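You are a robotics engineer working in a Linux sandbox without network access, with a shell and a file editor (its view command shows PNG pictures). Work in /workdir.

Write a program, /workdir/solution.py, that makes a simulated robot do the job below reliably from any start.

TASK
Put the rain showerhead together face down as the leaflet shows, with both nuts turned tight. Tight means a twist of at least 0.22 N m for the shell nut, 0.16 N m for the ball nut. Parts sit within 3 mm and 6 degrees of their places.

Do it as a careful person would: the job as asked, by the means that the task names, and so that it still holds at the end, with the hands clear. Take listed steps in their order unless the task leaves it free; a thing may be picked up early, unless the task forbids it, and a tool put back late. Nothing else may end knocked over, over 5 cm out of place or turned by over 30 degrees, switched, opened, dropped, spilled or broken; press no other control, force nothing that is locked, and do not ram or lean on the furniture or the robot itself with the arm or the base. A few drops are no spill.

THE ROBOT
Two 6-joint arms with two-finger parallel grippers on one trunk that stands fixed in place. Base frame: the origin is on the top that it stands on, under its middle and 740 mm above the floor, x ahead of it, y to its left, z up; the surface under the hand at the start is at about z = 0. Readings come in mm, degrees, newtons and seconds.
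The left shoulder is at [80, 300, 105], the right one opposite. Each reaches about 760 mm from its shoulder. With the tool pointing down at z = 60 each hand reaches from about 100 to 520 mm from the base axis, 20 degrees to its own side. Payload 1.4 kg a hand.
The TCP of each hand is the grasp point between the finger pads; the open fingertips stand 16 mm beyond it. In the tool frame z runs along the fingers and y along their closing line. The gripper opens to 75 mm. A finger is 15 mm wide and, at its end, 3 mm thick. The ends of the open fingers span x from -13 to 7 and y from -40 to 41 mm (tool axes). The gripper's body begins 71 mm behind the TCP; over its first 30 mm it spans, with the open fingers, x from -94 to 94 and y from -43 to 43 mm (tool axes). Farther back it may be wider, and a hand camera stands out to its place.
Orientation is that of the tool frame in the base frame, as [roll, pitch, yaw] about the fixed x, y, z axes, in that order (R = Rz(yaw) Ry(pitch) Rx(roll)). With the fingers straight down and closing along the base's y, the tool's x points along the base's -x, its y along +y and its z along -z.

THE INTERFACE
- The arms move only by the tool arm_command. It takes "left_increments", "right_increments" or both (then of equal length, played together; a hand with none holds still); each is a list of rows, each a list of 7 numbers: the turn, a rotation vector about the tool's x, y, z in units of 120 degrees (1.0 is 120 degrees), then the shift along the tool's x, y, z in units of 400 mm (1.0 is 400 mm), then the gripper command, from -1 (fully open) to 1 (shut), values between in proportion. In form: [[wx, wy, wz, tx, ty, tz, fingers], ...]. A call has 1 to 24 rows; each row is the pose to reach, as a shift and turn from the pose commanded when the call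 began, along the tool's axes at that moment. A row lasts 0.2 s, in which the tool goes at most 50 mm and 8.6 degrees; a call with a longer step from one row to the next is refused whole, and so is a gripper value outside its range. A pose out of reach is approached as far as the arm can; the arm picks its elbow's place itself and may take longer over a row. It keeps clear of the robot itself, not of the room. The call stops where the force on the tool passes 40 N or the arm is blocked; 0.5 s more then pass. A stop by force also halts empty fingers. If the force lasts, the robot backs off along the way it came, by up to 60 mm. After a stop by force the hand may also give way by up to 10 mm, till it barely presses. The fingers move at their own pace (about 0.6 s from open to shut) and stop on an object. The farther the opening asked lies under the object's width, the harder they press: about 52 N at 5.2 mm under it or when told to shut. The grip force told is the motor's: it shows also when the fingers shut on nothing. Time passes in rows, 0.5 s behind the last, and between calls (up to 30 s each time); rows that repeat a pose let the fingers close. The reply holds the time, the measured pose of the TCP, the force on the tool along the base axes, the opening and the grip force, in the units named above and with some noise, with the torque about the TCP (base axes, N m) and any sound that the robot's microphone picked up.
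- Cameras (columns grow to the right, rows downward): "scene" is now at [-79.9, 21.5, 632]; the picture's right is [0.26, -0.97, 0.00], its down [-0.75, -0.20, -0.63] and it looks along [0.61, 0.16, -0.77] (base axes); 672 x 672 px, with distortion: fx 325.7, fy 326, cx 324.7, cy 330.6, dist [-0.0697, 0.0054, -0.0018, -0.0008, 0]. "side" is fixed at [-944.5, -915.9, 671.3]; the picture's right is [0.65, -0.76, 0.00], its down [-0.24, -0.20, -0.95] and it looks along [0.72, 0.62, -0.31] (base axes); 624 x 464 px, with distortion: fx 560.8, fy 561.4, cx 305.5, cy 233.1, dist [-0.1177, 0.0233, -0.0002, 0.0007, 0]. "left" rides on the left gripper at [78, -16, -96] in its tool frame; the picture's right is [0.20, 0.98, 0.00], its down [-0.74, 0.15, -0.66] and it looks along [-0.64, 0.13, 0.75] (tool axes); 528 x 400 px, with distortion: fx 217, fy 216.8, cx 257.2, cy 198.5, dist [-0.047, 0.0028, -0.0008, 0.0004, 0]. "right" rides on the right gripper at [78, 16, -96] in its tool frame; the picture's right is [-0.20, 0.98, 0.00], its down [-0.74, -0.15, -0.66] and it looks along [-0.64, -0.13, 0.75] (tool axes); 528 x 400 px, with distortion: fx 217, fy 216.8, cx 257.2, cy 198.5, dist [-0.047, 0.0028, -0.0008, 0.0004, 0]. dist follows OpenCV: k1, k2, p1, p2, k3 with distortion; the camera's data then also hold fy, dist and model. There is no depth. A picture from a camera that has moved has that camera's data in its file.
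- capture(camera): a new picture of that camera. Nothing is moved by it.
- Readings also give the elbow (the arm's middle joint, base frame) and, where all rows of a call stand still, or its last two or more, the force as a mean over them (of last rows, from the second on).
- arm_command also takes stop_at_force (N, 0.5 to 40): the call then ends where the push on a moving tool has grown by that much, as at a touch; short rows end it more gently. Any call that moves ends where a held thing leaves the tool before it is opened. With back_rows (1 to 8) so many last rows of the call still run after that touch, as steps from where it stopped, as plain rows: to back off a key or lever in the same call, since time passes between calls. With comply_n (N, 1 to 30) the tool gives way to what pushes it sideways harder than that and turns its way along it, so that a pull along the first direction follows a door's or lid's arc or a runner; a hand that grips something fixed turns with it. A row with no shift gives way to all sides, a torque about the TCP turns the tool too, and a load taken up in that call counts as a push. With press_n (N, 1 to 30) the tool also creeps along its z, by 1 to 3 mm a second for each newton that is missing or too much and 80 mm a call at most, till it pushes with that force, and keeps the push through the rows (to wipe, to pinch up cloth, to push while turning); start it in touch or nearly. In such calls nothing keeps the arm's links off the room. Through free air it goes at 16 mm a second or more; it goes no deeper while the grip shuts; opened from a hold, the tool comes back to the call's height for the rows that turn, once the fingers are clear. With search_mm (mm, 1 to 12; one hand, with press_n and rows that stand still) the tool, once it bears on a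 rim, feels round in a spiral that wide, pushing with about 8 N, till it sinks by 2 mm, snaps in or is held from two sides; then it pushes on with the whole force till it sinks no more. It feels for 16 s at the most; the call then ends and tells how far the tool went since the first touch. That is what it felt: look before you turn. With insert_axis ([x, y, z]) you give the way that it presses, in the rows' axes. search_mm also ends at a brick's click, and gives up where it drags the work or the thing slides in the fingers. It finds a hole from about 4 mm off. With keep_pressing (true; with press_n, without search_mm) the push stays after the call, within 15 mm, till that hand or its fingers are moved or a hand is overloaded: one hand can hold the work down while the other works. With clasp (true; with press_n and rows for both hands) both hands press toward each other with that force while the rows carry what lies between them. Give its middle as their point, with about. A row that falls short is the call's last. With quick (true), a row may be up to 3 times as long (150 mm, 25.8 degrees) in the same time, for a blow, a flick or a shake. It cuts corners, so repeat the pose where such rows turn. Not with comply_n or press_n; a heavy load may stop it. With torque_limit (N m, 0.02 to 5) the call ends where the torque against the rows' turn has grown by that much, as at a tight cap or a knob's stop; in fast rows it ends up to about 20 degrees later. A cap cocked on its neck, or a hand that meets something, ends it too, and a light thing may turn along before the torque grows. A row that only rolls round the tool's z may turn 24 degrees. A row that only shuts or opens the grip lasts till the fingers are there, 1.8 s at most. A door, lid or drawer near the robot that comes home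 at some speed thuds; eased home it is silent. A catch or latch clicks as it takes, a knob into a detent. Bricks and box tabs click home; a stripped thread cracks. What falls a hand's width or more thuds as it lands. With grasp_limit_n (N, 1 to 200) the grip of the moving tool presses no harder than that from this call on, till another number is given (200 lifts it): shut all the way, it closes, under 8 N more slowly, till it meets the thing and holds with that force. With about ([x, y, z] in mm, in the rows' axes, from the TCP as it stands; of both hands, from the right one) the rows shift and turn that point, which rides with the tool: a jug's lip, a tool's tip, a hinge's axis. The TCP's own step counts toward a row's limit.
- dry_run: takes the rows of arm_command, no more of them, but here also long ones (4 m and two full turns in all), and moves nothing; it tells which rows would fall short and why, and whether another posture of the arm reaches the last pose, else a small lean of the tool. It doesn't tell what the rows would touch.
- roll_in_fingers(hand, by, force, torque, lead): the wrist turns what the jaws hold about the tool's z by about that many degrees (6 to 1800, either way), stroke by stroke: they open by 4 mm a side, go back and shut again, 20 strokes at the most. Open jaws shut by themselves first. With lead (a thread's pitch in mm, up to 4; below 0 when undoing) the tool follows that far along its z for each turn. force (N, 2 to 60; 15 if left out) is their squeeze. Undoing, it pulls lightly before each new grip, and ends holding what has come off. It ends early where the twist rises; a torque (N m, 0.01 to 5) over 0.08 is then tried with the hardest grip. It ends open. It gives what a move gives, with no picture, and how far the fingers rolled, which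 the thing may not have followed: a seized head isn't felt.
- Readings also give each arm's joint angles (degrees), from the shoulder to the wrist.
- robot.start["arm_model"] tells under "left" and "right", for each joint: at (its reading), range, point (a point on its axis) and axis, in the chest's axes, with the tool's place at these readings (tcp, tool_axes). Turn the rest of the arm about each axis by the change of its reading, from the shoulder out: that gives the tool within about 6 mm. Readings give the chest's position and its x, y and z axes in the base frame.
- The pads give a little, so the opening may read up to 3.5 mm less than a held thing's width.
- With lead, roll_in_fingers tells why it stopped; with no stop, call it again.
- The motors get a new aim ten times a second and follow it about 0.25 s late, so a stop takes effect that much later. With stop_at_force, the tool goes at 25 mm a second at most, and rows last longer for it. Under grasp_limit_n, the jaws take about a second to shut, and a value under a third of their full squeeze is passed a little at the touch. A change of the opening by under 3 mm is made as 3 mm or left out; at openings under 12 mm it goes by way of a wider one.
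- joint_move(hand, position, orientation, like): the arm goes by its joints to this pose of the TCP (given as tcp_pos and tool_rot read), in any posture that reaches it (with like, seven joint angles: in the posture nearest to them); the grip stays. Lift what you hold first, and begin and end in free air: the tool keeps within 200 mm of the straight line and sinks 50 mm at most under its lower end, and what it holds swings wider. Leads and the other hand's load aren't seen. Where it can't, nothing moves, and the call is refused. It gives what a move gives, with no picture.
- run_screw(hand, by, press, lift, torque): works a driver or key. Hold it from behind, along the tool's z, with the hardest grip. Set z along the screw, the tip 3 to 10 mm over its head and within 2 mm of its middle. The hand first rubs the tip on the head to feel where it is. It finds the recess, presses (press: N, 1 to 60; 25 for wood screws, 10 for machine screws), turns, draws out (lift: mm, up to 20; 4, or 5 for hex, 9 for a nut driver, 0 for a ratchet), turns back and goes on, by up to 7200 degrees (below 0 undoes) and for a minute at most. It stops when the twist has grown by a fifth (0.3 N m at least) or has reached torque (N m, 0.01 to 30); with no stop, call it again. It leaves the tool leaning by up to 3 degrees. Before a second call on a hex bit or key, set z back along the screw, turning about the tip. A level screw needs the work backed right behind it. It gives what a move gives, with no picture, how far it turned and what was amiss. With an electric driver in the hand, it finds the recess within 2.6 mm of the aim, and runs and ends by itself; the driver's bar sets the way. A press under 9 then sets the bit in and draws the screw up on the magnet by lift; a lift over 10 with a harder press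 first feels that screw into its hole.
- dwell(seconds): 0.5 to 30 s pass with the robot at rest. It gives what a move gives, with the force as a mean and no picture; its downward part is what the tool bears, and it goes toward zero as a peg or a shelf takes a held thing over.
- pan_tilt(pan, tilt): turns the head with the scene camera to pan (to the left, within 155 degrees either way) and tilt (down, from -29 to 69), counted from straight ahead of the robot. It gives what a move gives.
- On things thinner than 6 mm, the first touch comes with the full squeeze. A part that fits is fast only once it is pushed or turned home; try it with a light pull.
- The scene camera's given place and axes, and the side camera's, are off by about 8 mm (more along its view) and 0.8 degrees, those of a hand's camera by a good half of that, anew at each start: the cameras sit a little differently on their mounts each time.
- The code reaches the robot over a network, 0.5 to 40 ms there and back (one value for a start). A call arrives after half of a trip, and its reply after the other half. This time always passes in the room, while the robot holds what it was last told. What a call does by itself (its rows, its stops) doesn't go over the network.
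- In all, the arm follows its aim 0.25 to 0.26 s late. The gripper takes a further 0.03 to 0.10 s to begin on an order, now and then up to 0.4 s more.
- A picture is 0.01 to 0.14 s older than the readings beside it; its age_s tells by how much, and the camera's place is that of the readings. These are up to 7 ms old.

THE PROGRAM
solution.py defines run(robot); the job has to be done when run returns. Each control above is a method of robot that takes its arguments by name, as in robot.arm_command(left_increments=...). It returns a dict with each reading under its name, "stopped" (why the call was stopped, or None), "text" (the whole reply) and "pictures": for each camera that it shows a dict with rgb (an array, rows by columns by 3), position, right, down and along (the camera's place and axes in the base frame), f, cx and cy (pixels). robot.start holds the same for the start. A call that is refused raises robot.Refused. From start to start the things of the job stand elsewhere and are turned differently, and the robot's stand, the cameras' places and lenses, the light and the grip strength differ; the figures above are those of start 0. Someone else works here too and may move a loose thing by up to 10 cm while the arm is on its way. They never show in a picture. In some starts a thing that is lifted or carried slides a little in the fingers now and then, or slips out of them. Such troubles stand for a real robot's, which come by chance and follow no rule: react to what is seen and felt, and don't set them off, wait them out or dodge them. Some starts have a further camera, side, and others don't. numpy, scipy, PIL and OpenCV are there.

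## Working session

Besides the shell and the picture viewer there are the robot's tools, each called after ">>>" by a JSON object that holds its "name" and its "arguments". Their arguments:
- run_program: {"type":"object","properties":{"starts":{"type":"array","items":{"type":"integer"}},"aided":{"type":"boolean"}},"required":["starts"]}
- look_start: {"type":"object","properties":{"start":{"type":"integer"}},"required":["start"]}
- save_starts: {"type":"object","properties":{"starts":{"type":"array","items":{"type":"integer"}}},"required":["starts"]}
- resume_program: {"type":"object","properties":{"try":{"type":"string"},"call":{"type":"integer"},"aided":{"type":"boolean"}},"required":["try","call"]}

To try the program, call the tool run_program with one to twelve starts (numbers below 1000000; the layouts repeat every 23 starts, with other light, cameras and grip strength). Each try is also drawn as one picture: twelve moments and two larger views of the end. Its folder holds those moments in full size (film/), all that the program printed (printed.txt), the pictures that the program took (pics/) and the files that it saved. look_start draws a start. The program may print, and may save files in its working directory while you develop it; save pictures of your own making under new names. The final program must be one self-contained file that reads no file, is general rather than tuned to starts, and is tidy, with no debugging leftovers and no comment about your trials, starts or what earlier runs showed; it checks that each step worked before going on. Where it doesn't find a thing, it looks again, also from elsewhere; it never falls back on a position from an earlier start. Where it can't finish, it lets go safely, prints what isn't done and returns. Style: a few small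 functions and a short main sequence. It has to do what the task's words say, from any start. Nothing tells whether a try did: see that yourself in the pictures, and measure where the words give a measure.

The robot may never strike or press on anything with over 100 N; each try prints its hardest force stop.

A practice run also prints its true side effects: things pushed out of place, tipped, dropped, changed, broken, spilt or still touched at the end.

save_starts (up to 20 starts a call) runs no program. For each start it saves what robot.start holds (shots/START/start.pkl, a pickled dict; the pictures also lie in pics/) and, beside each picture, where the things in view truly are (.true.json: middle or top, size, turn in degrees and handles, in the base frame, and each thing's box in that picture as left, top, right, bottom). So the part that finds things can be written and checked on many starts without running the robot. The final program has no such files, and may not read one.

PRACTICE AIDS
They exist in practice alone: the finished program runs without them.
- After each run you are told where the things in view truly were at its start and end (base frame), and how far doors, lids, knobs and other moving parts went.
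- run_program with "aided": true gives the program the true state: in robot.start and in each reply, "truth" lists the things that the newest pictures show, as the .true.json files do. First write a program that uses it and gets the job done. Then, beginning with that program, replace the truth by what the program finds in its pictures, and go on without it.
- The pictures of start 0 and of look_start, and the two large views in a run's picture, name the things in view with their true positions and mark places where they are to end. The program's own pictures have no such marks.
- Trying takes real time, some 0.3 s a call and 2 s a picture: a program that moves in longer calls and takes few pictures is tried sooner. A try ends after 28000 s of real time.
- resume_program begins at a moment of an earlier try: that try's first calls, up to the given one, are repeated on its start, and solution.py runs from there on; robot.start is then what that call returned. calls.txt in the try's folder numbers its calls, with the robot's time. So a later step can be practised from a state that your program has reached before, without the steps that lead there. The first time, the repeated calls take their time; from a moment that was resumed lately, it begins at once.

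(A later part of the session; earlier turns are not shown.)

```bash
cd /workdir && cat src/h_assembly.py
```

```text
from g_handling import *

# ---------------------------------------------------------------- assembly

# The height of a part's underside where it meets its place, where it is let go and where it is home,
# the part that it is centred on there, how far from the axis that is, a nut's torque,
# and how much higher the part may be let go: fingertips that meet a rim leave it to sink the last bit.
Step = namedtuple("Step", "name mouth release seat host beside torque short", defaults=("face plate", 0, 0, 1.5))
STEPS = [
    Step("jet ring", 76, 8, 3, short=4.5),
    *[Step("nozzle pad", 9, 3, 3, beside=48)] * 6,
    Step("spreader disc", 75, 11.5, 11.5),
    Step("stem seal", 76, 74, 26),
    Step("back shell", 55.5, 13.5, 13.5),
    Step("shell nut", 76, 54.5, 48.5, torque=0.22),
    Step("flow limiter", 76, 68, 68, short=4),
    Step("ball seat", 80, 76, 76, "flow limiter"),
    Step("ball joint", 86, 82, 82, "ball seat"),
    Step("ball nut", 121, 72, 67, "ball joint", torque=0.16),
    Step("inlet strainer", 121, 113, 113, "ball joint"),
]


def place_at(world, step, turned, height):
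    """The pose of a step's part with its underside at that height."""
    T = world.plate.pose() @ upright(UP * height, turned) @ pose([step.beside, 0, 0])
    host = next(part for part in world.parts if part.name == step.host)
    if host is not world.plate and height > step.mouth - 30:
        T[:2, 3] = apply(host.pose(), UP * host.shape.height)[:2]
    return T


def free_turns(world, step):
    if step.beside:
        taken = [bearing(part.T[:3, 3]) for part in world.done if part.name == step.name]
        return [turned for turned in range(0, 360, 60) if all(abs(wrap(turned - other)) > 30 for other in taken)]
    return range(0, 360, SHAPES[step.name].period or 20)


def placing_cost(arm, part, held, step, turned):
    """How awkward it is to bring a part, held like this, to its place. Beside the stem, hand and view have to clear it."""
    world, costs = arm.world, []
    view = [(30, 6 * arm.inward, -20, 14), (50, 10 * arm.inward, -50, 10)]
    balls = np.vstack([gripper_balls(12, arm.inward), gripper_balls(26, arm.inward), view])
    for height in (step.mouth + 15, step.seat):
        T = place_at(world, step, turned, height) @ inverse(held)
        centres = apply(inverse(world.plate.pose()) @ T, balls[:, :3])
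        overlap = np.maximum(balls[:, 3] + 5 - np.maximum(norm(centres[:, :2]) - 13, centres[:, 2] - 76), 0) * bool(step.beside)
        costs.append(awkwardness(arm, T, 30, [part, *world.assembly()]) + 15 * overlap[:-2].max() + 2 * overlap[-2:].max())
    return max(costs)


def best_turn(arm, part, held, step):
    """The cost and the turn on the plate at which a part, held like this, is best brought to its place."""
    return min((placing_cost(arm, part, held, step, turned), turned) for turned in free_turns(arm.world, step))


def fetch(part, step):
    """Takes the part in a grasp that suits its place, by way of a handier spot if need be; gives the arm."""
    leans = [GRIPS[part.name].lean + more for more in (0, 10, -15, 20, -25)]
    for limit in (75, 100, 130):
        grasp = choose_grasp(part, leans, lambda arm, held: best_turn(arm, part, held, step)[0])
        if grasp.cost < limit:
            return pick(part, grasp)
        put_aside(part)
    raise Trouble(f"there is no way to hold the {part.name}")


def watch(helper, height):
    """Points the idle hand's camera, past its open fingers, at the work and at what the other hand holds to it."""
    world, held = helper.world, other_arm(helper).load
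    centre = world.plate.position() * [1, 1, 0]
    points = apply(held.pose(), held.shape.points) if held else circle(22, height)[:, :3] + centre

    def view(distance, direction):
        eye = centre - heading(direction * helper.inward) * distance + UP * (128 + 0.4 * height)
        T = pointing(eye, (direction - 36) * helper.inward, 38) @ pose(-helper.camera.T[:3, 3])
        cramped = 10 * max(25 - helper.room(helper.joints_to(T), 75), 0) + awkwardness(helper, T, 75)
        return distance + cramped - 200 * world.in_sight(points, eye).mean(), T

    helper.fingers = -1.0
    helper.travel(min((view(*each) for each in product(range(220, 381, 20), (70, 85, 100, 115))), key=lambda each: each[0])[1])


def look_at_work(arm, distance=0.3):
    """Looks with both hands at the work, which may have shifted about that far, and at what is held to it."""
    world, helper = arm.world, other_arm(arm)
    main, *details = world.work()
    for slack in (distance, 8):
        jostled(world, slack)
        arm.look()
        helper.look()
        eyes = sorted(world.arms, key=lambda eye: -plainness(world.match(eye.picture, eye.camera, main)))
        seeing = [eye for eye in eyes if world.observe(eye.picture, eye.camera, [main])]
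        if seeing:
            break
    else:
        jostled(world, 35)
        raise Trouble("the work is not where it was")
    for eye in seeing:
        world.observe(eye.picture, eye.camera, details)
    if arm.load:
        check_load(arm)
        world.observe(helper.picture, helper.camera, [arm.load] * (helper in seeing))


def realign(world):
    """After a setback: sees whether an arm is out whose newest picture misses the work."""
    for arm in world.arms:
        arm.regain_bearings([part for part in world.work()[:1] if is_absent(arm, part)], 0.5)


def insert(arm, step, turned):
    """Brings the held part to the mouth of its place and a little way in."""
    world, part = arm.world, arm.load
    depth, hover = min(step.mouth - step.release, 7), 6 if step.beside else 4
    enough = max(0.4 * depth, 1.15)
    for attempt in range(7):
        if attempt and arm.gap < 20 and overhang(arm) < enough:
            raise Trouble(f"the {part.name} sits too high in the fingers")
        if placing_cost(arm, part, part.T, step, turned) > 140:
            raise Trouble(f"the {part.name} has turned in the fingers")
        arm.poise(*holding(arm, place_at(world, step, turned, step.mouth)), hover, 3)
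        look_at_work(arm)
        aside = pose(heading(144 * attempt) * 0.8 * (attempt > 1))
        T, point = holding(arm, aside @ place_at(world, step, turned, step.mouth))
        arm.poise(T, point, hover, 0.25)
        felt = -arm.dip(T, point, beyond=depth + 2)
        if felt < 0.6 * depth:
            felt = -arm.press(T, point, 6)
        part.loosen([0.3, 0.3, 0.5, 1.5, 1.5, 1])
        look_at_work(arm, 0.7)
        T = part.seen_from(world.plate)[0]
        if felt > enough and step.mouth - T[2, 3] > 0.6 * depth - 1.2 and tilt(T) < 8 and not part.misses:
            return
        if attempt:
            realign(world)
    raise Trouble(f"the {part.name} would not go in")


def slide_home(arm, step, turned):
    """Takes the held part down to where it is let go."""
    def at(height):
        return holding(arm, place_at(arm.world, step, turned, height))

    if arm.height_over(*at(step.release)) > 18:
        arm.straight(at(step.release + 11)[0], 8, free=False)
        look_at_work(arm, 1.5)
    for force in (7, 11, 15):
        if arm.height_over(*at(step.release)) > 1:
            arm.straight(at(step.release)[0], 5, free=False)
        if arm.press(*at(step.release), force) < step.short:
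            return
        arm.load.loosen([0.3, 0.3, 0.5, 1, 1, 1])
        look_at_work(arm, 1.5)


def nearest_place(step, T, height):
    """Counted from the plate: the step's place that is nearest to T, at that height."""
    turned = bearing(T[:3, 0])
    return upright(UP * height, turned - wrap(turned, 60)) @ pose([step.beside, 0, 0])


def misfit(part, step):
    """How far the part is beside its place, how far over its seat and how far askew."""
    T = part.seen_from(part.world.plate)[0]
    place = nearest_place(step, T, step.seat)
    return norm((T - place)[:2, 3]), (T - place)[2, 3], norm(difference(place, T)[3:]) if part.shape.period else tilt(T)


def has_entered(part, step):
    beside, above, _ = misfit(part, step)
    return part.known and beside < 3.5 and tilt(part.pose()) < 15 and above < step.mouth - step.seat - (step.name != "stem seal")


def is_home(part, step):
    beside, above, askew = misfit(part, step)
    return part.known and beside < 3 and abs(above) < 2.2 and askew < 5.5


def is_stuck(part, step):
    """Whether a part has stopped short of its seat, or of the height from which it is pushed or screwed there."""
    if step.torque or step.name == "stem seal":
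        return misfit(part, step)[1] > step.release - step.seat + 2.2
    return not is_home(part, step)


def resting_places(world, step):
    """Counted from the plate: where a step's part may be, at home or stuck on its way, level or cocked."""
    shape, turns = SHAPES[step.name], free_turns(world, step) if step.beside else [0]
    for height, turned in product(np.arange(step.seat, step.mouth + 2, 3), turns):
        level = nearest_place(step, upright(0, turned), height)
        yield level
        for angle, count, lowest in ((9, 4, step.seat + 5), (24, 8, max(step.mouth - 9, step.seat + 5))):
            for k in range(count if height > lowest and not shape.period else 0):
                yield level @ pose(shape.middle, turn(heading(360 * k / count) * angle)) @ pose(-shape.middle)


def foot_shows(arm):
    """From 0 to 1: how well the hand's newest picture shows the brass foot of the stem."""
    T = arm.world.plate.seen_from(arm.camera)[0]
    foot = apply(T @ upright(0, bearing(inverse(T)[:3, 3])), circle(13, 6.5, span=90)[:, :3])
    return arm.picture.likeness("brass", arm.picture.project(foot)[None]).mean()


def find_in_place(part, step):
    """Looks in the hands' newest pictures for the part: where it was let go, at its place and on the way there."""
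    world = part.world

    def fits(T):
        sigmas = np.array([0.6, 0.6, 0.8, 1.5, 1.5, 16 if part.shape.period == 60 else 1.5])
        part.reset(T, sigmas * (1 + tilt(T) / 12), world.plate)
        return [(arm, found) for arm in world.arms for found in [world.match(arm.picture, arm.camera, part)] if found]

    def merit(T):
        finds = [found for _, found in fits(T)]
        agreeing = sum(found.good * (found.agreement - found.surprise / 150) * len(found.marks) for found in finds)
        return agreeing / (10 + sum(len(found.marks) for found in finds)) - tilt(T) / 250

    places = [*resting_places(world, step), *[part.T] * (part.known and part.parent is world.plate)]
    if part.name == "jet ring" and sum(map(foot_shows, world.arms)) > 0.8:    # its empty recess looks much like it
        places = [T for T in places if T[2, 3] > step.seat + 10]
    part.known = True
    best = max(places, key=merit)
    if merit(best) < 0.43:
        part.forget()
        raise Trouble(f"the {part.name} is not at its place")
    for arm, found in fits(best):
        if found.good:
            world.learn(part, arm.camera, found.T, found.information, found.tug)


def inspect(arm, part, step):
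    """Backs off from a part on the plate and sees where it has come to rest."""
    arm.rise(part.position()[2] + part.shape.height + 35)
    look_at_work(arm, 1.5)
    find_in_place(part, step)


def put_on(part, step):
    world = part.world
    arm = fetch(part, step)
    turned = best_turn(arm, part, part.T, step)[1]
    arm.travel(holding(arm, place_at(world, step, turned, max(step.mouth + 15, 30 if step.beside else 90)))[0])
    watch(other_arm(arm), step.mouth)
    world.plate.loosen([0, 0, 0, 0, 0, 12 * (len(world.done) < 2)])
    look_at_work(arm, 1)
    insert(arm, step, turned)
    if step.mouth - step.release > 2:
        slide_home(arm, step, turned)
    let_go(arm, world.plate)
    inspect(arm, part, step)


def ease_home(part, step):
    """Takes hold again of a part that has stuck on its way, and brings it down."""
    grasp = choose_grasp(part, (15, 25, 0), lambda arm, held: 0)
    if not grasp.arm:
        raise Trouble(f"the {part.name} is out of reach")
    arm = take_hold(part, grasp)
    watch(other_arm(arm), step.mouth)
    look_at_work(arm, 1.5)
    slide_home(arm, step, bearing(nearest_place(step, part.seen_from(part.world.plate)[0], 0)[:3, 0]))
    let_go(arm, part.world.plate)
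    inspect(arm, part, step)


def over_stem(arm, twist, height):
    """The tool pose that points straight down the stem, with the fingertips at that height."""
    centre = arm.world.plate.position() * [1, 1, 0]
    return pointing(centre + UP * height, bearing(centre - arm.base) + twist) @ pose(-TIP)


def come_over_stem(world, gap, twist, height):
    """Brings the nearer hand over the stem, with the fingers that far apart, and gives it."""
    arm = min(world.arms, key=lambda arm: norm((arm.position() - world.plate.position())[:2]))
    rest(other_arm(arm))
    arm.rise(height + 15)
    arm.fingers = 1 - gap / 37.5
    arm.travel(over_stem(arm, twist, height))
    return arm


def push_seal(seal, step):
    """Pushes the tight seal down the stem with a fingertip on either side."""
    arm = come_over_stem(seal.world, 29, 0, 95)
    watch(other_arm(arm), step.mouth)
    for force in (22, 30):
        look_at_work(arm, 1)
        arm.poise(over_stem(arm, 0, seal.T[2, 3] + 8), TIP, 5, 0.5)
        T = over_stem(arm, 0, step.seat + 8)
        arm.straight(T, 5, free=False)
        left = arm.press(T, TIP, force)
        seal.reset(pose(UP * (step.seat + max(left, 0))), [0.3, 0.3, 2, 3, 3, 0], seal.parent)
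        if left < 1:
            break
    arm.open(50)
    inspect(arm, seal, step)


def turning(arm, twist, height):
    """The joint angles on the way round the stem to that twist."""
    start = wrap(bearing(-arm.pose()[:3, 0]) - bearing(arm.world.plate.position() - arm.base))
    return [arm.joints_to(over_stem(arm, each, height)) for each in np.linspace(start, twist, int(abs(twist - start) / 10) + 2)]


def wring(arm, twist, height, force):
    """Turns the hand round the stem while it presses down; gives the torque that it meets."""
    path = turning(arm, twist, height)
    arm.bear_down(path, force)
    return (path[-1] - arm.q)[5] * STIFFNESS[5] - WRIST_DRAG


def screw(nut, step):
    """Turns the nut home and tight, stroke by stroke. Pressed on the table, the work holds against it."""
    world, grip, torques = nut.world, GRIPS[nut.name], [0]
    arm = come_over_stem(world, grip.width + grip.play, 0, step.mouth + 10)
    for force in [12] * 9 + [20] * 3:
        arm.follow(turning(arm, 100, max(nut.T[2, 3] + grip.height + 7, apply(arm.pose(), TIP)[2])))
        jostled(world, 2.5)
        if not arm.look(nut, *world.done):
            raise Trouble(f"the {nut.name} is out of sight")
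        close_on(arm, nut, bearing(world.plate.position() - arm.base) + 100, 0)
        for twist in (35, -30, -100):
            if min(torques[-2:]) < step.torque:
                torques.append(wring(arm, twist, nut.T[2, 3] + grip.height, force))
        arm.relax()
        arm.open(grip.width + grip.play)
        nut.reset(pose(UP * max(nut.T[2, 3] - 0.7, step.seat)), [0.2, 0.2, 0.7, 0.5, 0.5, 0], world.plate)
        if min(torques[-2:]) >= step.torque:
            arm.rise(step.mouth + 30)
            arm.follow(turning(arm, 0, step.mouth + 15))
            watch(other_arm(arm), step.mouth)
            jostled(world, 5)
            return inspect(arm, nut, step)
    raise Trouble(f"the {nut.name} does not get tight")


def next_part(world, step):
    return min((part for part in world.parts if part.name == step.name and part not in world.done),
               key=lambda part: (not part.known, norm(part.position() - WORK_SPOT)))


def fit(part, step):
    world = part.world
    make_ready(part)
    if not has_entered(part, step):
        put_on(part, step)
    elif is_stuck(part, step):
        ease_home(part, step)
    if has_entered(part, step) and not is_stuck(part, step):
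        if part.name == "stem seal" and not is_home(part, step):
            push_seal(part, step)
        elif step.torque:
            screw(part, step)
    if not is_home(part, step):
        raise Trouble(f"the {part.name} does not sit right")
    seat = upright(UP * step.seat, bearing(part.T[:3, 0])) @ pose([step.beside, 0, 0])
    part.assume(world.plate, seat, [0.4, 0.4 + step.beside, 0.3, 0.5, 0.5, ANY])
    world.done.append(part)
    if part.name == "back shell":
        world.plate.shape = face_plate(covered=True)


def set_up(world):
    """Clears the work spot and brings the face plate there."""
    plate = world.plate
    make_ready(plate)
    if norm(plate.position() - WORK_SPOT) > (55 if world.done else 30) and not any("nut" in part.name for part in world.assembly()):
        for part in world.parts[1:]:
            if not part.parent and norm(part.position() - WORK_SPOT) < 95 + part.shape.radius:
                make_ready(part)
                put_aside(part)
        move(plate, {arm: (0, WORK_SPOT) for arm in world.arms})


def empty_hand(arm, step):
    """Leaves what the hand holds on its place or on the table, and withdraws."""
    world = arm.world
    if arm.load and not grips(arm, arm.load):
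        arm.unload().forget()
    if arm.load and arm.load.name == step.name and has_entered(arm.load, step):
        let_go(arm, world.plate)
    if not arm.load:
        arm.open(arm.gap + 12)
    arm.rise(160 if norm((arm.position() - world.plate.position())[:2]) < 80 else 70)
    if arm.load:
        set_down(arm, free_spot(arm, arm.load)[1])
    rest(arm)


def empty_hands(world, step):
    """Gives whether both hands are empty and clear. One that can't get away tries again after the other."""
    waiting = sorted(world.arms, key=lambda arm: bool(arm.load))
    for arm in waiting * 3:
        with suppress(Trouble):
            if arm in waiting:
                empty_hand(arm, step)
                waiting.remove(arm)
    return not waiting


def recover(world, step):
    """Empties both hands and finds whatever has gone astray."""
    if not empty_hands(world, step):
        raise Trouble("the hands are not clear")
    if world.done:
        world.head.pan(0)
        world.head.look(max(world.assembly(), key=lambda part: part.shape.radius + min(part.position()[2], 20)))
    scan_from_head(world)
    lost = [part for part in world.parts if part.name == step.name and part not in world.done
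            and (part.parent or part.fallen or not part.known) and norm((part.left_at - world.plate.position())[:2]) < 100]
    if lost and world.plate.known and norm(world.plate.position() - WORK_SPOT) < 80:
        for arm in world.arms:
            watch(arm, step.mouth)
        with suppress(Trouble):
            look_at_work(arm, 2)
            realign(world)
            find_in_place(lost[0], step)
    search(world)


def carry_out(world, step):
    for attempt in range(9):
        try:
            if attempt:
                recover(world, step)
            if world.table is None:
                survey(world)
            set_up(world)
            fit(next_part(world, step), step)
            return True
        except (Trouble, world.head.robot.Refused) as trouble:
            print(f"{step.name}: {trouble}")
    return False


def run(robot):
    world = World()
    world.head = Head(world, robot)
    world.arms = [Arm(world, robot, hand) for hand in BASES]
    for index, step in enumerate(STEPS):
        if not carry_out(world, step):
            print("Not fitted:", ", ".join(step.name for step in STEPS[index:]))
            break
    if not empty_hands(world, step):
        print("The hands are not clear.")
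```

```bash
cd /workdir && cat src/f_survey.py
```

```text
from e_arm import *

# ---------------------------------------------------------- finding things

FROM_BASE = np.min([norm(TABLE - base) for base in BASES.values()], axis=0)
WORK_SPOT = np.array([230.0, 0.0, 0.0])    # both hands reach it from straight above

# The share of its marks that has to agree before a patch is taken for the part.
PROOF = {"face plate": 0.44, "jet ring": 0.56, "spreader disc": 0.64, "back shell": 0.7,
         "shell nut": 0.7, "ball seat": 0.68, "ball joint": 0.55, "ball nut": 0.65, "inlet strainer": 0.48}

# How far a part may be tilted after a fall: cocked on something, on its side or upside down.
TILTS = {"spreader disc": (9, 18), "back shell": (9, 18), "flow limiter": (90, 180), "ball seat": (90,),
         "ball joint": (95,), "ball nut": (90, 180), "inlet strainer": (66, 90, 180)}

# Outlooks for a hand's camera: the arm's swing and the hand's twist toward the middle, its lean and its reach.
NEAR_OUTLOOKS = [(15, 20, 0, 230), (40, -40, 5, 230), (25, 50, 20, 260), (-5, -25, 15, 270)]
FAR_OUTLOOKS = [(-30, 0, 10, 200), (-70, 0, 10, 200), (-70, 80, 0, 190), (-20, 95, 0, 190), (5, 0, 30, 340),
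                (50, 50, 0, 200), (50, -95, 0, 190), (0, -95, 0, 190)]


class Head(Body):
    """The head with the scene camera."""

    def __init__(self, world, robot):
        super().__init__(world, np.eye(4), np.zeros(6))
        self.robot, self.camera = robot, Body(world, np.eye(4), [6, 6, 10, 0.6, 0.6, 0.6], self)

    def pan(self, angle):
        self.robot.pan_tilt(pan=angle, tilt=52)

    def look(self, *parts):
        data = self.robot.capture(camera="scene")["pictures"]["scene"]
        self.reset(camera_pose(data), [1, 1, 1, 0.1, 0.1, 0.1])
        self.picture = Picture(data)
        return self.world.observe(self.picture, self.camera, parts)


def calibrate_mount(arm):
    """Finds how the camera sits on the hand from the outline of the fingers, held up against the room."""
    facing = 15 * arm.inward
    arm.follow(eased(arm.q, joints_for(pointing(heading(facing) * 230 + UP * 330, facing, 65))))
    for depths in (np.arange(-18, 19, 3), [0]):
        arm.look()
        expected, H = arm.seen_from(arm.camera)
        spread = H @ arm.world.spread @ H.T
        marks = mirrored(FINGER_EDGES + np.eye(7)[1] * arm.gap / 2)
        tries = [arm.picture.slide(raised(expected, depth), marks, spread) for depth in depths]
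        found = arm.picture.refine(max(tries, key=lambda each: each[1])[0], marks, expected, spread)
        if found.agreement > 0.6:
            arm.world.learn(arm, arm.camera, found.T, found.information, found.tug)


def ring_mean(image, inner, outer):
    reach = int(outer / CELL) + 1
    distance = np.hypot(*np.mgrid[-reach:reach + 1, -reach:reach + 1]) * CELL
    kernel = ramp(distance, outer + 1.5, outer - 1.5) * ramp(distance, inner - 2, inner + 1)
    return cv2.filter2D(np.float32(image), -1, kernel / kernel.sum())


def clearance(world, places, but=()):
    """How far places on the table are from the nearest thing."""
    things = FIXTURES + [(*part.position()[:2], part.shape.radius, 0) for part in world.parts
                         if part.known and part.parent is None and part not in but]
    distances = [norm(places[..., :2] - [x, y]) - radius for x, y, radius, _ in things]
    return np.min([*distances, world.before_backdrop(places)], axis=0)


def is_vacant(part, places):
    """Whether a part may lie at these places. After a fall it may lie over smaller ones, or close beside a pad."""
    if not part.upset:
        return clearance(part.world, places) > part.shape.radius / 3
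    others = [each for each in part.world.parts if each.shape.radius < part.shape.radius - 30 or each.shape.slab and not part.shape.slab]
    return (clearance(part.world, places, others) > 4) & (part.world.before_backdrop(places) > 18)


def patches(eye, part):
    """The likeliest places for a part, with a score: patches of its size and colour with bare table round them."""
    picture, shape = eye.picture, part.shape
    height = min(0.7 * shape.height, 20) if shape.radius < 30 else 7
    points = apply(inverse(eye.camera.pose()), TABLE.reshape(-1, 3) + UP * height)
    shown = (picture.shows(points) & (norm(points) < (3 + shape.radius / 75) * picture.focal[0])).reshape(FROM_BASE.shape)
    pixels = picture.project(points).reshape(*shown.shape, 2)
    _, saturation, value = cv2.split(cv2.cvtColor(sample(picture.soft, pixels), cv2.COLOR_RGB2HSV))
    level = np.median(np.r_[value[shown & (FROM_BASE < 500) & (TABLE[..., 0] > 100)], 60])
    grey, bright = ramp(saturation, 0.3, 0.15) * shown, ramp(value / level, 1.4, 1.9)
    bare = grey * (1 - bright)
    if shape.colour == "black":
        like = ramp(value * ring_mean(bare, 30, 50) / (ring_mean(value * bare, 30, 50) + 0.01), 0.97, 0.8) * bare
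    elif shape.colour:
        like = picture.likeness(shape.colour, pixels) * shown
    else:
        like = np.maximum(bright, ramp(sample(picture.slope, pixels) / level, 0.04, 0.1)) * cv2.erode(grey, np.ones((3, 3)))
        like *= cv2.dilate(bright * grey, np.ones((int(shape.radius / 2) | 1,) * 2))
    rim = shape.radius + 4 + height * 0.8
    inside = ring_mean(like, shape.profile[:, 0].min() * (height < 10), 24 if shape.slab else shape.radius)
    around = ring_mean(bare * (1 - like), rim, rim + 12) / np.maximum(ring_mean(shown, rim, rim + 12), 0.7)
    score = np.minimum(inside, 0.5 + inside / 3) * ramp(around, 0.3, 1) * (FROM_BASE < 870) * (norm(TABLE) > 72)
    peaks = (score == ndimage.maximum_filter(score, int(shape.radius / CELL) + 9)) & (score > 0.25)
    peaks[peaks] = shown[peaks] & is_vacant(part, TABLE[peaks])
    peaks[peaks] = eye.world.in_sight(TABLE[peaks] + UP * height, eye.camera.position())
    best = np.argsort(-score[peaks])[:8 if shape.slab else 4]
    return zip(score[peaks][best], TABLE[peaks][best])


def lies(part, place):
    """The poses in which a part may lie at a place."""
    return [part.shape.resting(place, angle, direction) for angle in (0, *TILTS.get(part.name, ()) * part.upset)
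            for direction in range(0, 360, max(540 // (angle % 180 or 1), 10))]


def leeway(T):
    """How uncertain the height and the tilt are of a part that lies like this."""
    return 4 if 1 < tilt(T) < 45 else 0.05


def try_at(eye, part, T, slack=2):
    """Fits a part that is not found yet to the picture, as lying about at T."""
    period, loose = part.shape.period, max(leeway(T), 1)
    part.reset(inverse(eye.camera.pose()) @ T, np.zeros(6), eye.camera)
    part.stir(slack + part.shape.radius / 12, loose, loose, period or 5)
    part.loosen_along(np.r_[inverse(part.T)[:3, 3] * 0.015, 0, 0, 0])
    part.known = True
    yaws = np.arange(0, period or 1, 12) - period / 2
    found = part.world.match(eye.picture, eye.camera, part, np.outer(yaws, np.eye(6)[5]))
    part.forget()
    return found


def adopt(eye, part, T, found):
    """Takes the part to be where it was found, lying like T."""
    seen = eye.camera.pose() @ found.T
    part.reset(part.shape.resting(apply(seen, part.shape.middle), round(tilt(T)), bearing(seen[:3, 1]) - 90), np.zeros(6))
    part.stir(50, leeway(T) * 2, leeway(T), 20)
    part.world.learn(part, eye.camera, found.T, found.information, found.tug)
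    part.known, part.fallen = bool(is_vacant(part, part.position())), bool(tilt(T) > 45)


def discover(eye):
    """Looks in the eye's newest picture for the parts that are not found yet."""
    world, finds = eye.world, []
    for name, part in {part.name: part for part in world.missing()}.items():
        for score, place in patches(eye, part):
            doubts = sum(name == other and norm(place - where) < 25 for other, where in world.doubts)
            astray = ramp(world.beyond_table(place), 80, 160)
            needed = PROOF.get(name, 0.55) + max(0.65 - score, 0) / 2 + 0.1 * (doubts + astray)
            for T in lies(part, place):
                found = try_at(eye, part, T)
                if found and found.colour > 0.5 and len(found.marks) > 0.45 * len(part.shape.marks):
                    finds.append((found.agreement - needed - (0.08 + 0.2 * astray) * (tilt(T) > 1), name, T, found))
    for merit, name, T, found in sorted(finds, key=lambda each: -each[0]):
        part = next((part for part in world.missing() if part.name == name), None)
        if merit > 0 and part and is_vacant(part, apply(eye.camera.pose() @ found.T, part.shape.middle)):
            adopt(eye, part, T, found)


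def is_absent(eye, part):
    """Whether the eye's newest picture shows the part's place, but not the part."""
    found = eye.world.match(eye.picture, eye.camera, part)
    return bool(found) and not found.good and found.agreement < 0.5 and len(found.marks) > 0.45 * len(part.shape.marks)


def account_for(arm, seen, unseen):
    """If a hand's camera misses most parts, the arm is out. A loose part that it misses twice is not there."""
    world, absent = arm.world, [part for part in unseen if is_absent(arm, part)]
    if not seen or len(absent) > len(seen):
        arm.regain_bearings(unseen, 0.62)
        return
    for part in seen + absent:
        part.misses = (part.misses + 1) * (part in absent)
        if part.misses > 1:
            part.doubted("not there")


def scan(eye):
    """Takes a picture, gets its bearings from the parts that it knows, and looks for the others."""
    def order(part):
        return part.shape.colour not in HUES, part.name == "nozzle pad", norm(part.position() - eye.camera.position())

    known = [part for part in eye.world.on_table() if order(part)[2] < 520 or isinstance(eye, Head) and not order(part)[0]]
    seen = eye.look(*sorted(known, key=order))
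    if isinstance(eye, Arm):
        account_for(eye, seen, sorted(set(known) - set(seen), key=order))
    discover(eye)


def scan_from_head(world, pans=(5, 45, -35)):
    for pan in pans:
        if world.missing():
            world.head.pan(pan)
            scan(world.head)


def scan_from_hand(arm, swing, twist, lean, reach):
    arm.fingers = -1.0
    arm.travel(pointing(arm.base + heading(swing * arm.inward) * reach + UP * 150, (swing + twist) * arm.inward, lean))
    scan(arm)


def map_backdrop(head):
    """Maps where the leaflet and the wall rise from the table: they are bright, and far larger than any part."""
    head.pan(0)
    head.look(*[part for part in head.world.parts if part.known and part.shape.colour in HUES])
    pixels = head.picture.project(apply(inverse(head.camera.pose()), TABLE.reshape(-1, 3)))
    value = sample(head.picture.soft, pixels.reshape(*FROM_BASE.shape, 2)).max(2)
    between_arms = (TABLE[..., 0] > 300) & (np.abs(TABLE[..., 1]) < 0.8 * TABLE[..., 0])
    level = np.median(value[norm(TABLE - WORK_SPOT) < 250])
    bright = ring_mean((value > 1.6 * level) & between_arms & (clearance(head.world, TABLE) > 8), 0, 9) > 0.5
    bright = cv2.morphologyEx(np.uint8(ndimage.binary_fill_holes(bright)), cv2.MORPH_OPEN, cv2.getStructuringElement(cv2.MORPH_ELLIPSE, (11, 11)))
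    _, labels, sizes, _ = cv2.connectedComponentsWithStats(bright)
    tall = (bright > 0) & (sizes[labels, cv2.CC_STAT_AREA] > (180 / CELL) ** 2)
    head.world.backdrop = CELL * (ndimage.distance_transform_edt(~tall) - ndimage.distance_transform_edt(tall))


def search(world):
    """Looks from more and more places till every part is found."""
    for arm in world.arms:
        rest(arm)
    scan_from_head(world)
    for arm in world.arms:
        for outlook in FAR_OUTLOOKS + NEAR_OUTLOOKS:
            if world.missing():
                scan_from_hand(arm, *outlook)
                scan_from_head(world, [-35 * arm.inward])
        rest(arm)


def survey(world):
    """Finds the parts, and by them how far the arms' readings are out."""
    starts = [arm.robot.start[arm.hand + "_tcp_pos"] for arm in world.arms]
    for arm in world.arms:
        arm.set_aim(arm.q - [0, 4, 0, 0, 0, 0])
        calibrate_mount(arm)
        rest(arm)
    scan_from_head(world)
    for arm in world.arms:
        for outlook in NEAR_OUTLOOKS:
            scan_from_hand(arm, *outlook)
        rest(arm)
    search(world)
    map_backdrop(world.head)
    corners = [part.position() for part in world.parts if part.known] + starts + list(BASES.values())
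    world.table = ConvexHull(np.array(corners)[:, :2]).equations
```

```bash
cd /workdir && cat src/d_world.py src/a_geometry.py; cat dev/h.py
```

```text
from c_vision import *

# ------------------------------------------------- what is known, and how well
# One Kalman filter holds the arms' errors, the cameras' mounts and the parts' poses.

CELL = 3.0
TABLE = np.moveaxis(np.mgrid[-90:930:CELL, -870:990:CELL, 0:1][..., 0], 0, 2)


class Trouble(Exception):
    """A step did not work out."""


def carried(T):
    """Takes a small shift and turn from T's own axes to those of its parent."""
    R = T[:3, :3]
    A = np.kron(np.eye(2), R)
    A[:3, 3:] = np.radians(np.cross(T[:3, 3], R.T).T)
    return A


def plainness(found):
    """How plainly a picture shows a part. Few marks agree more easily by chance."""
    return found.agreement - 10 / len(found.marks) if found and found.good else 0


class Body:
    """Something whose pose T is counted from its parent: the room, a hand or the plate."""

    def __init__(self, world, T, sigmas, parent=None):
        self.world, self.T, self.parent = world, T, parent
        self.slot = world.add(self, sigmas)

    def pose(self):
        return self.parent.pose() @ self.T if self.parent else self.T

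    def position(self):
        return self.pose()[:3, 3]

    def hangs_from(self, other):
        return self.parent is other or bool(self.parent and self.parent.hangs_from(other))

    def adjust(self, change):
        """Corrects the pose; gives how its unknowns are counted from there."""
        step = nudged(np.eye(4), change)
        self.T = self.T @ step
        return carried(inverse(step))

    def freedom(self):
        return np.eye(6)

    def motions(self):
        """How the body moves in the room with each unknown of the filter."""
        J = self.parent.motions() if self.parent else np.zeros((6, len(self.world.spread)))
        J[:, self.slot] += carried(self.pose()) @ self.freedom()
        return J

    def seen_from(self, other=None):
        """Its pose as counted from another body, and how that changes with each unknown."""
        T, J = self.pose(), self.motions()
        if other is None:
            return T, carried(inverse(T)) @ J
        return inverse(other.pose()) @ T, carried(inverse(T)) @ (J - other.motions())

    def loosen(self, sigmas):
        self.world.spread[self.slot, self.slot] += np.diag(np.square(sigmas))

    def loosen_along(self, change):
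        self.world.spread[self.slot, self.slot] += np.outer(change, change)

    def reset(self, T, sigmas, parent=None):
        self.T, self.parent = T, parent
        self.world.spread[self.slot] = self.world.spread[:, self.slot] = 0
        self.loosen(sigmas)

    def attach(self, parent):
        F = np.eye(len(self.world.spread))
        self.T, F[self.slot] = self.seen_from(parent)
        self.parent, self.world.spread = parent, F @ self.world.spread @ F.T

    def assume(self, other, T, sigmas):
        """Takes in that the body is at T from the other, within sigmas along and about its own axes."""
        self.world.learn(self, other, T, np.diag(np.asarray(sigmas, float) ** -2))


class Part(Body):
    def __init__(self, world, name):
        super().__init__(world, np.eye(4), np.zeros(6))
        self.name, self.shape, self.known = name, SHAPES[name], False
        self.upset = self.fallen = False    # whether it may have fallen over, and whether it has
        self.misses = 0                     # how often in a row it was not seen at its place
        self.left_at = np.full(3, ANY)      # where a hand last had it

    def position(self):
        return apply(self.pose(), self.shape.middle) - self.shape.middle

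    def stir(self, sideways, upward, askew, turned):
        """Loosens the pose along and about the room's axes."""
        axes = np.kron(np.eye(2), self.pose()[:3, :3])
        turned *= bool(self.shape.period) or abs(axes[2, 2]) < 0.7
        for axis, sigma in zip(axes, (sideways, sideways, upward, askew, askew, turned)):
            self.loosen_along(axis * sigma)

    def forget(self):
        self.known, self.fallen, self.misses = False, False, 0
        self.reset(self.pose(), np.zeros(6))

    def doubted(self, why):
        """Forgets a loose part, distrusts the place where it was thought to be, and gives the trouble to raise."""
        if not (self.world.done and self in self.world.work()):
            self.world.doubts.append((self.name, self.position()))
            self.forget()
        return Trouble(f"the {self.name} is {why}")

    def squash(self):
        """By what share of its width a rubber part is pressed in by the hand that holds it."""
        if self.parent not in self.world.arms:
            return 0.0
        return {"jet ring": max(47.4 - self.parent.gap, 0) / 78, "nozzle pad": self.parent.squeeze / 111}.get(self.name, 0.0)

    def squashed(self, marks):
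        """The marks as the fingers, which close along y, press them out of shape."""
        across = self.T[1, :3]
        return marks - np.outer((marks[:, :3] - self.shape.middle) @ across * self.squash(), np.r_[across, 0, 0, 0, 0])


class World:
    def __init__(self):
        self.bodies, self.spread = [], np.zeros((0, 0))
        self.arms, self.done, self.doubts, self.failed_grasps = [], [], [], []
        self.parts = [Part(self, name) for name in SHAPES for _ in range(6 if name == "nozzle pad" else 1)]
        self.plate, self.head, self.table = self.parts[0], None, None
        self.backdrop = 1000 - TABLE[..., 0]

    def before_backdrop(self, places):
        """How far places lie in front of the foot of the leaflet and the wall."""
        cells = np.moveaxis((places - TABLE[0, 0])[..., :2] / CELL + 0.5, -1, 0).astype(int)
        return self.backdrop.flat[np.ravel_multi_index(cells, self.backdrop.shape, mode="clip")]

    def beyond_table(self, places):
        """How far places lie outside the stretch of table on which the parts were laid out."""
        return 0 if self.table is None else (places[..., :2] @ self.table[:, :2].T + self.table[:, 2]).max(-1)

    def assembly(self):
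        return [self.plate] + [part for part in self.parts if part.parent is self.plate]

    def work(self):
        """The plate and the parts that are done, the plainest to see first."""
        return sorted([self.plate, *self.done], key=lambda part: "shell" not in part.name)

    def on_table(self):
        return [self.work()[0] if part is self.plate else part for part in self.parts if part.known and not part.parent]

    def missing(self):
        return [part for part in self.parts if not part.known]

    def add(self, body, sigmas):
        self.bodies.append(body)
        self.spread = block_diag(self.spread, np.diag(np.square(sigmas)))
        return slice(len(self.spread) - len(sigmas), len(self.spread))

    def learn(self, body, other, T, information, tug=0):
        """Takes in that the body was found at T as counted from the other."""
        done = np.zeros(len(self.spread))
        for rounds_left in (2, 1, 0):
            expected, H = body.seen_from(other)
            gain = self.spread @ H.T @ np.linalg.inv(np.eye(6) + information @ H @ self.spread @ H.T)
            change = gain @ (information @ (difference(expected, T) + H @ done) + tug) - done
            settled = np.abs(change).max() < 0.7 or not rounds_left
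            spread = self.spread - settled * gain @ information @ (H @ self.spread)
            F = block_diag(*[each.adjust(change[each.slot]) for each in self.bodies])
            self.spread, done = F @ (spread + spread.T) @ F.T / 2, F @ (done + change)
            if settled:
                break

    def solids(self):
        solids = [(part.pose(), part.shape) for part in self.parts if part.known]
        for arm in self.arms:
            solids += [(arm.pose() @ pose([0, side * arm.gap / 2, 0]), FINGERS[side]) for side in FINGERS]
            solids += [(arm.pose(), PALM), (np.eye(4), arm.links())]
        return solids

    def in_sight(self, points, eye, screens=()):
        free = np.ones(len(points), bool)
        for T, solid in [*self.solids(), *screens]:
            if free.any():
                free[free] = ~solid.hides(*(apply(inverse(T), p) for p in (points[free], eye)))
        return free

    def showing(self, picture, camera, part, T):
        """The marks and the surface points that show of a part at T from the camera."""
        marks, points = part.shape.outline(inverse(T)[:3, 3]), part.shape.points
        screens = [(self.plate.pose(), RIBS)] * (self.plate.known and part is not self.plate)
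        both = apply(T, np.vstack([marks[:, :3], points]))
        free = picture.shows(both) & self.in_sight(apply(camera.pose(), both), camera.position(), screens)
        return part.squashed(marks[free[:len(marks)]]), points[free[len(marks):]]

    def match(self, picture, camera, part, guesses=((0,) * 6,)):
        """Fits the part to the picture near where it is expected; None if too little of it shows."""
        expected, H = part.seen_from(camera)
        spread, shape, tries = H @ self.spread @ H.T, part.shape, []
        if not picture.shows(apply(expected, [shape.middle]), -shape.radius / 2)[0]:
            return None
        for T in [nudged(expected, guess) for guess in guesses]:
            marks, surface = self.showing(picture, camera, part, T)
            if len(marks) >= 14:
                tries.append((*picture.slide(T, marks, spread, shape.colour, surface), marks, surface))
        if not tries:
            return None
        T, _, marks, surface = max(tries, key=lambda each: each[1])
        found = picture.refine(T, marks, expected, spread)
        if shape.period == 60 and spread[5, 5] > 25:
            T = max((found.T @ upright(0, yaw) for yaw in np.arange(-30, 30, 1.2)), key=lambda T: picture.agreement(T, shape.marks))
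            turned = self.showing(picture, camera, part, T)[0]
            found = picture.refine(T, turned, expected, spread) if len(turned) >= 14 else found
        depth = np.r_[inverse(found.T)[:3, 3] * (0.002 + part.squash() / 5), 0, 0, 0]
        blur = np.eye(6) + found.information @ np.outer(depth, depth)
        found.information, found.tug = np.linalg.solve(blur, found.information), np.linalg.solve(blur, found.tug)
        found.colour = 1.0
        if shape.colour and len(surface):
            found.colour = picture.likeness(shape.colour, picture.project(apply(found.T, surface))[None]).mean()
        window = np.sqrt(np.trace(spread[:3, :3]))
        proven = found.agreement > 0.4 + 0.02 * min(window, 6) and len(found.marks) > min(1.8 * window, 40)
        likely = found.surprise < min(2 * (found.agreement - 0.3) * len(found.marks), 25)
        found.good = proven and likely and found.colour > 0.5
        return found

    def observe(self, picture, camera, parts, guesses=((0,) * 6,)):
        """Learns from each of the parts that the picture shows where expected, and gives those."""
        seen = []
        for part in parts:
            found = self.match(picture, camera, part, guesses)
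            if found and found.good:
                self.learn(part, camera, found.T, found.information, found.tug)
                seen.append(part)
        return seen
"""Puts the rain showerhead together, face down, in the leaflet's order."""
from collections import namedtuple
from contextlib import suppress
from itertools import product
from types import SimpleNamespace

import cv2
import numpy as np
from scipy import ndimage
from scipy.linalg import block_diag
from scipy.spatial import ConvexHull
from scipy.spatial.transform import Rotation

# ---------------------------------------------------------------- geometry
# Lengths are in mm, angles in degrees, poses are 4 x 4 matrices.

UP = np.array([0.0, 0.0, 1.0])
ANY = 1e3    # a length or an angle so large that it sets no limit


def pose(position=(0, 0, 0), rotation=np.eye(3)):
    T = np.eye(4)
    T[:3, :3], T[:3, 3] = rotation, position
    return T


def turn(vector):
    return cv2.Rodrigues(np.radians(np.asarray(vector, float)))[0]


def turn_vector(rotation):
    return Rotation.from_matrix(rotation).as_rotvec(degrees=True)


def inverse(T):
    return pose(-T[:3, :3].T @ T[:3, 3], T[:3, :3].T)


def apply(T, points):
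    return np.asarray(points, float) @ T[:3, :3].T + T[:3, 3]


def upright(position, yaw=0.0):
    return pose(position, turn([0, 0, yaw]))


def raised(T, height):
    return pose([0, 0, height]) @ T


def nudged(T, change):
    """T shifted by change[:3] and turned by change[3:], both in its own axes."""
    return T @ pose(change[:3], turn(change[3:]))


def difference(A, B):
    """The change that nudges A onto B."""
    D = inverse(A) @ B
    return np.r_[D[:3, 3], turn_vector(D[:3, :3])]


def tilt(T):
    return np.degrees(np.arccos(np.clip(T[2, 2], -1, 1)))


def bearing(vector):
    return np.degrees(np.arctan2(vector[1], vector[0]))


def heading(angle):
    return np.array([np.cos(np.radians(angle)), np.sin(np.radians(angle)), 0.0])


def wrap(angle, period=360.0):
    return (angle + period / 2) % period - period / 2


def norm(v):
    return np.linalg.norm(v, axis=-1)


def unit(v):
    return v / np.maximum(norm(v), 1e-9)[..., None]


# -------------------------------------------------------------- kinematics
# Joints: swing, shoulder, elbow, wrist pitch, wrist yaw, roll. Poses count from the arm's foot.

BASES = {"left": np.array([60.0, 300.0, 0.0]), "right": np.array([60.0, -300.0, 0.0])}
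SHOULDER = np.array([20.0, 0.0, 105.0])
UPPER_ARM = np.array([0.0, 0.0, 264.0])
FOREARM = np.array([-60.0, 0.0, 245.0])
WRIST = np.array([0.0, 0.0, 74.0])
HAND = np.array([44.0, 0.0, 166.3])
JOINT_LOW = np.array([-145.0, -85.0, 3.0, -87.5, -86.0, -117.5])
JOINT_HIGH = np.array([145.0, 115.0, 172.0, 87.5, 86.0, 117.5])


def chain(q):
    """The shoulder, elbow, two wrist points and TCP, and the tool's rotation."""
    swing = turn([0, 0, q[0]])
    points = [swing @ SHOULDER]
    for link, pitch in zip((UPPER_ARM, FOREARM, WRIST), np.cumsum(q[1:4])):
        R = swing @ turn([0, pitch, 0])
        points.append(points[-1] + R @ link)
    R = R @ turn([q[4], 0, 0]) @ turn([0, 0, q[5]])
    return np.array(points + [points[-1] + R @ HAND]), R


def forward(q):
    points, R = chain(q)
    return pose(points[-1], R)


def joints_for(T):
    """Joint angles for a tool pose; beyond reach the elbow comes out under its limit."""
    centre = T[:3, 3] - T[:3, :3] @ HAND
    swing = bearing(centre)
    M = turn([0, 0, -swing]) @ T[:3, :3]
    pitch = np.degrees(np.arctan2(M[0, 2], M[2, 2])) % 360
    yaw = -np.degrees(np.arcsin(np.clip(M[1, 2], -1, 1)))
    roll = np.degrees(np.arctan2(M[1, 0], M[1, 1]))
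    x, _, z = turn([0, 0, -swing]) @ centre - turn([0, pitch, 0]) @ WRIST - SHOULDER
    a, b = norm(UPPER_ARM), norm(FOREARM)
    bend = np.arccos(np.clip((x * x + z * z - a * a - b * b) / (2 * a * b), -1, 1))
    shoulder = np.degrees(np.arctan2(x, z) - np.arctan2(b * np.sin(bend), a + b * np.cos(bend)))
    elbow = np.degrees(bend - np.arctan2(FOREARM[0], FOREARM[2]))
    return np.array([swing, shoulder, elbow, pitch - shoulder - elbow, yaw, roll])


def spare_travel(q):
    return min((q - JOINT_LOW).min(), (JOINT_HIGH - q).min())


def gravity_torques(q):
    """About what the arm's weight puts on each joint, in N m."""
    points, R = chain(np.r_[0, q[1:]])
    centres = np.vstack([(points[:3] + points[1:4]) / 2, points[3] + R @ [10, 0, 70]])
    weights = np.array([0.0128, 0.0098, 0.0059, 0.0088])
    x, y = (centres[3] - points[3])[:2] * weights[3]
    pitching = [weights[k:] @ (centres[k:, 0] - points[k, 0]) for k in range(3)]
    return np.array([0, *pitching, -y * np.cos(np.radians(q[1:4].sum())), R[:, 2] @ [-y, x, 0]])


def pointing(position, facing, lean=0.0):
    """A tool pose with the fingers down, leaning forward along the bearing that its camera faces."""
    return pose(position, turn([0, 0, facing]) @ turn([0, 180 - lean, 0]))
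"dev harness: tracing, truth comparison, checkpoints"
import os; os.environ['OMP_NUM_THREADS']=os.environ['OPENBLAS_NUM_THREADS']='1'
import sys,pickle,time,glob,traceback,types,numpy as np,cv2
sys.path[:0]=['/workdir/dev']
from rec import Rec
cv2.setNumThreads(1)
np.set_printoptions(precision=1,suppress=True,linewidth=200)
def source():
    import re
    return '\n'.join(re.sub(r'^from [a-z]_\w+ import \*\n','',open(f).read(),flags=re.M) for f in sorted(glob.glob('/workdir/src/?_*.py')))
def module(text=None):
    S=types.ModuleType('S'); sys.modules['S']=S; text=text or source(); f=os.path.abspath('S.py') if 'runs' in os.getcwd() else '/tmp/S.py'
    open(f,'w').write(text); exec(compile(text,f,'exec'),S.__dict__); return S
G=types.SimpleNamespace(depth=0,r=None,f=None,clock=0,truth={})
def say(*a):
    print(f'{G.r.n:4d}{G.clock:5.0f} '+' '*G.depth+' '.join(map(short,a)),file=G.f,flush=True)
def short(a):
    if isinstance(a,np.ndarray): return str(a[:3,3] if a.shape==(4,4) else a if a.size<10 else '..')
    if isinstance(a,float): return f'{a:.2f}'
    if hasattr(a,'mouth'): return a.name.replace(' ','_')
    if isinstance(a,(tuple,list)): return '('+','.join(map(short,a[:5]))+')'
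    if hasattr(a,'hand'): return a.hand[0].upper()
    if hasattr(a,'name') and isinstance(a.name,str): return a.name.replace(' ','_')
    return str(a) if isinstance(a,(str,int,bool,type(None),np.bool_,np.integer)) else '.'
def trace(owner,name,before=False,extra=None):
    fn=getattr(owner,name,None)
    if fn is None: return
    def w(*a,**k):
        if before: say('>'+name,*a,*k.values())
        G.depth+=1; n=G.r.n
        try: r=fn(*a,**k)
        except Exception as e:
            G.depth-=1
            if not getattr(e,'told',0): say('!'+name,repr(e)); e.told=1
            raise
        G.depth-=1
        if not before or r is not None or extra: say(name,*([] if before else [*a,*k.values()]),'=',r,f'[{G.r.n-n}]',*(extra(*a,**k) if extra else []))
        return r
    setattr(owner,name,w)
def true(part):
    T=[t for t in G.r.truth or [] if t['name']==part.name]
    if not T: return None
    c=part.pose()[:3]@np.r_[part.shape.middle,1]; return min(T,key=lambda t:np.linalg.norm(c-t['centre']))
def cmp(part):
    t=true(part); c=part.pose()[:3]@np.r_[part.shape.middle,1]; tilt=np.degrees(np.arccos(min(1,part.pose()[2,2])))
    return f"{part.name}: est {c} tilt {tilt:.1f}"+(f" true {np.array(t['centre']).astype(int)} y{t['yaw']:.0f} t{t['tilt']}" if t else '')
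def rel(part):
    t,p=true(part),true(part.world.plate)
    if not(t and p): return 'no truth'
    return f"TRUE r {np.linalg.norm(np.subtract(t['centre'],p['centre'])[:2]):.1f} z {t['foot_top_z']} y{t['yaw']:.0f} t{t['tilt']} plate {p['centre'][:2]} y{p['yaw']:.0f}"
def hook(S,robot):
    r=G.r=Rec(robot); G.f=open('trace.txt','w'); G.S=S
    call=S.Arm.call
    def c(s,control,**k):
        G.reply=rep=call(s,control,**k); G.clock=rep['clock']
        for l in rep['text'].split('\n'):
            if not l.startswith(('left_','right_','clock','chest','head','left joints','right joints','stops so far')): say('TEXT',l)
        return rep
    S.Arm.call=c
    follow=S.Arm.follow
    def fo(s,path,free=True,**k):
        q0,a0=s.q,s.aim; res=follow(s,path,free,**k)
        r.note('move',dict(hand=s.hand,q0=q0,a0=a0,path=np.array(path),aim=s.aim,q=s.q,free=free,load=s.load and s.load.name)); return res
    S.Arm.follow=fo
    match=S.World.match; G.ms=[]
    def m(s,pic,cam,part,*a,**k):
        f=match(s,pic,cam,part,*a,**k)
        if f: G.ms.append((part,f))
        return f
    S.World.match=m
    observe=S.World.observe
    def o(s,pic,cam,parts,*a,**k):
        G.ms=[]; seen=observe(s,pic,cam,parts,*a,**k)
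        if parts: say('look',cam.parent if hasattr(cam.parent,'hand') else 'S',*[f"{'' if p in seen else '#'}{p.name.split()[0][:2]}{p.name.split()[1][:4]}:{f.agreement:.2f}/{f.surprise:.0f}"+(f'/c{f.colour:.1f}' if f.colour<.8 else '') for p,f in G.ms])
        r.note('seen',[(p.name,p in seen,f.T,f.marks.astype(np.float32),f.agreement) for p,f in G.ms]); return seen
    S.World.observe=o
    trace(S.Arm,'poise',extra=lambda s,T,p,*a,**k:[s.wrist_correction(T,p)[1]])
    trace(S.Arm,'dip',extra=lambda s,T,p,*a,**k:[s.wrist_correction(T,p)[1],np.array(G.reply[s.hand+'_wrist_force']),cmp(s.load) if s.load else ''])
    trace(S.Arm,'press',extra=lambda s,T,p,*a,**k:[s.wrist_correction(T,p)[1],cmp(s.load) if s.load else ''])
    trace(S.Arm,'shut',extra=lambda s,f:[s.gap,G.reply[s.hand+'_gripper_force']])
    trace(S.Arm,'travel',extra=lambda s,T:[s.position()-T[:3,3]])
    for n in 'take_hold ease_home set_down insert slide_home push_seal fit screw move survey search drag_nearer recover inspect examine'.split(): trace(S,n,True)
    for n in 'choose_grasp'.split(): trace(S,n)
    trace(S,'find_in_place',extra=lambda p,s:[S.misfit(p,s),rel(p)])
    trace(S,'wring',extra=lambda a,*_:['Mz',G.reply[a.hand+'_moment'][2],'tip',S.apply(a.pose(),S.TIP),a.gap,rel(a.world.assembly()[-1])])
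    cl=S.check_load
    def ck(arm):
        G.ms=[]; T=arm.load.T; cl(arm); say('load',*[f"{'' if f.good else '#'}{f.agreement:.2f}/{f.surprise:.0f}/{len(f.marks)}" for p,f in G.ms],S.difference(T,arm.load.T))
        r.note('seen',[(p.name,f.good,f.T,f.marks.astype(np.float32),f.agreement) for p,f in G.ms[-1:]])
    S.check_load=ck
    forget=S.Part.forget
    def fg(p):
        if sys._getframe(1).f_code.co_name in('doubted','find_in_place'): say('FORGET',cmp(p)); checkpoint(p.world,'dump',True)
        forget(p)
    S.Part.forget=fg
    trace(S,'watch',extra=lambda a,h:[a.camera.position()-a.world.plate.position()])
    adopt=S.adopt
    def ad(eye,p,T,f):
        adopt(eye,p,T,f); L=sys._getframe(1).f_locals
        if 'weights' in L: say('LIES',cmp(p),*[f"t{S.tilt(L['poses'][i]):.0f}d{S.bearing(L['poses'][i][:3,2]):.0f}:{L['weights'][i]:.0f}" for i in np.argsort(-L['weights'])[:6]])
    S.adopt=ad
    disc=S.discover
    def d(eye,*a,**k):
        m=eye.world.missing(); disc(eye,*a,**k); r.note('cam',eye.camera.pose())
        for p in m:
            if p.known: say('FOUND',cmp(p))
    S.discover=d
    return r
def checkpoint(world,tag='',pics=False):
    class P(pickle.Pickler):
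        def persistent_id(s,o): return 'robot' if o is G.r else 'none' if isinstance(o,G.S.Picture) and not pics else ('shape',[k for k,v in G.S.SHAPES.items() if v is o][0]) if isinstance(o,G.S.Shape) and any(v is o for v in G.S.SHAPES.values()) else None
    P(open(f'{"dump" if pics else "ck"}_{G.r.n}.pkl','wb')).dump(world); say('CHECKPOINT',G.r.n,tag)
def restore(f):
    class U(pickle.Unpickler):
        def persistent_load(s,i): return G.r if i=='robot' else None if i=='none' else sys.modules['S'].SHAPES[i[1]]
    if G.r: G.r.n=int(f.split('_')[-1][:-4])
    return U(open(f,'rb')).load()
def aided_world(S,r):
    w=S.World(); arms=[S.Arm(w,r,h) for h in S.BASES]; T=list(r.truth)
    def more():
        for t in r.truth:
            if not any(u['name']==t['name'] and (t['name']!='nozzle pad' or S.norm(np.subtract(u['centre'],t['centre']))<40) for u in T): T.append(t)
    for a in arms: a.set_aim(a.q-[0,4,0,0,0,0]); S.calibrate_mount(a); more()
    for a in arms: S.rest(a); a.look(); more()
    for t in T:
        p=S.Part(w,t['name']); p.known=True; w.parts.append(p); p.reset(S.upright(np.array(t['centre'])*[1,1,0],t['yaw']),[1,1,.1,.05,.05,2])
        if t['name']=='face plate': w.plate=p
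    for a in arms:
        for az,tw,lean,rad in ((40,-40,5,230),(25,50,20,260),(-15,20,0,230),(10,-50,20,280)):
            a.travel(S.pointing(a.base+S.heading(az*a.inward)*rad+S.UP*140,(az+tw)*a.inward,lean))
            a.look(*sorted([p for p in w.parts if S.norm(p.position()-a.camera.position())<480],key=lambda p:(p.shape.colour in(None,'black'),S.norm(p.position()-a.camera.position()))))
        S.rest(a); say(a,a.errors[0],a.parent.T[:3,3]-a.base)
    return w
def refresh(part):
    t=[t for t in G.r.truth if t['name']==part.name]
    if t and np.linalg.norm(np.subtract(t[0]['centre'][:2],part.position()[:2]))>15: part.reset(G.S.upright(np.array(t[0]['centre'])*[1,1,0],t[0]['yaw']),[1,1,.1,.05,.05,2]); say('refreshed',part)
```

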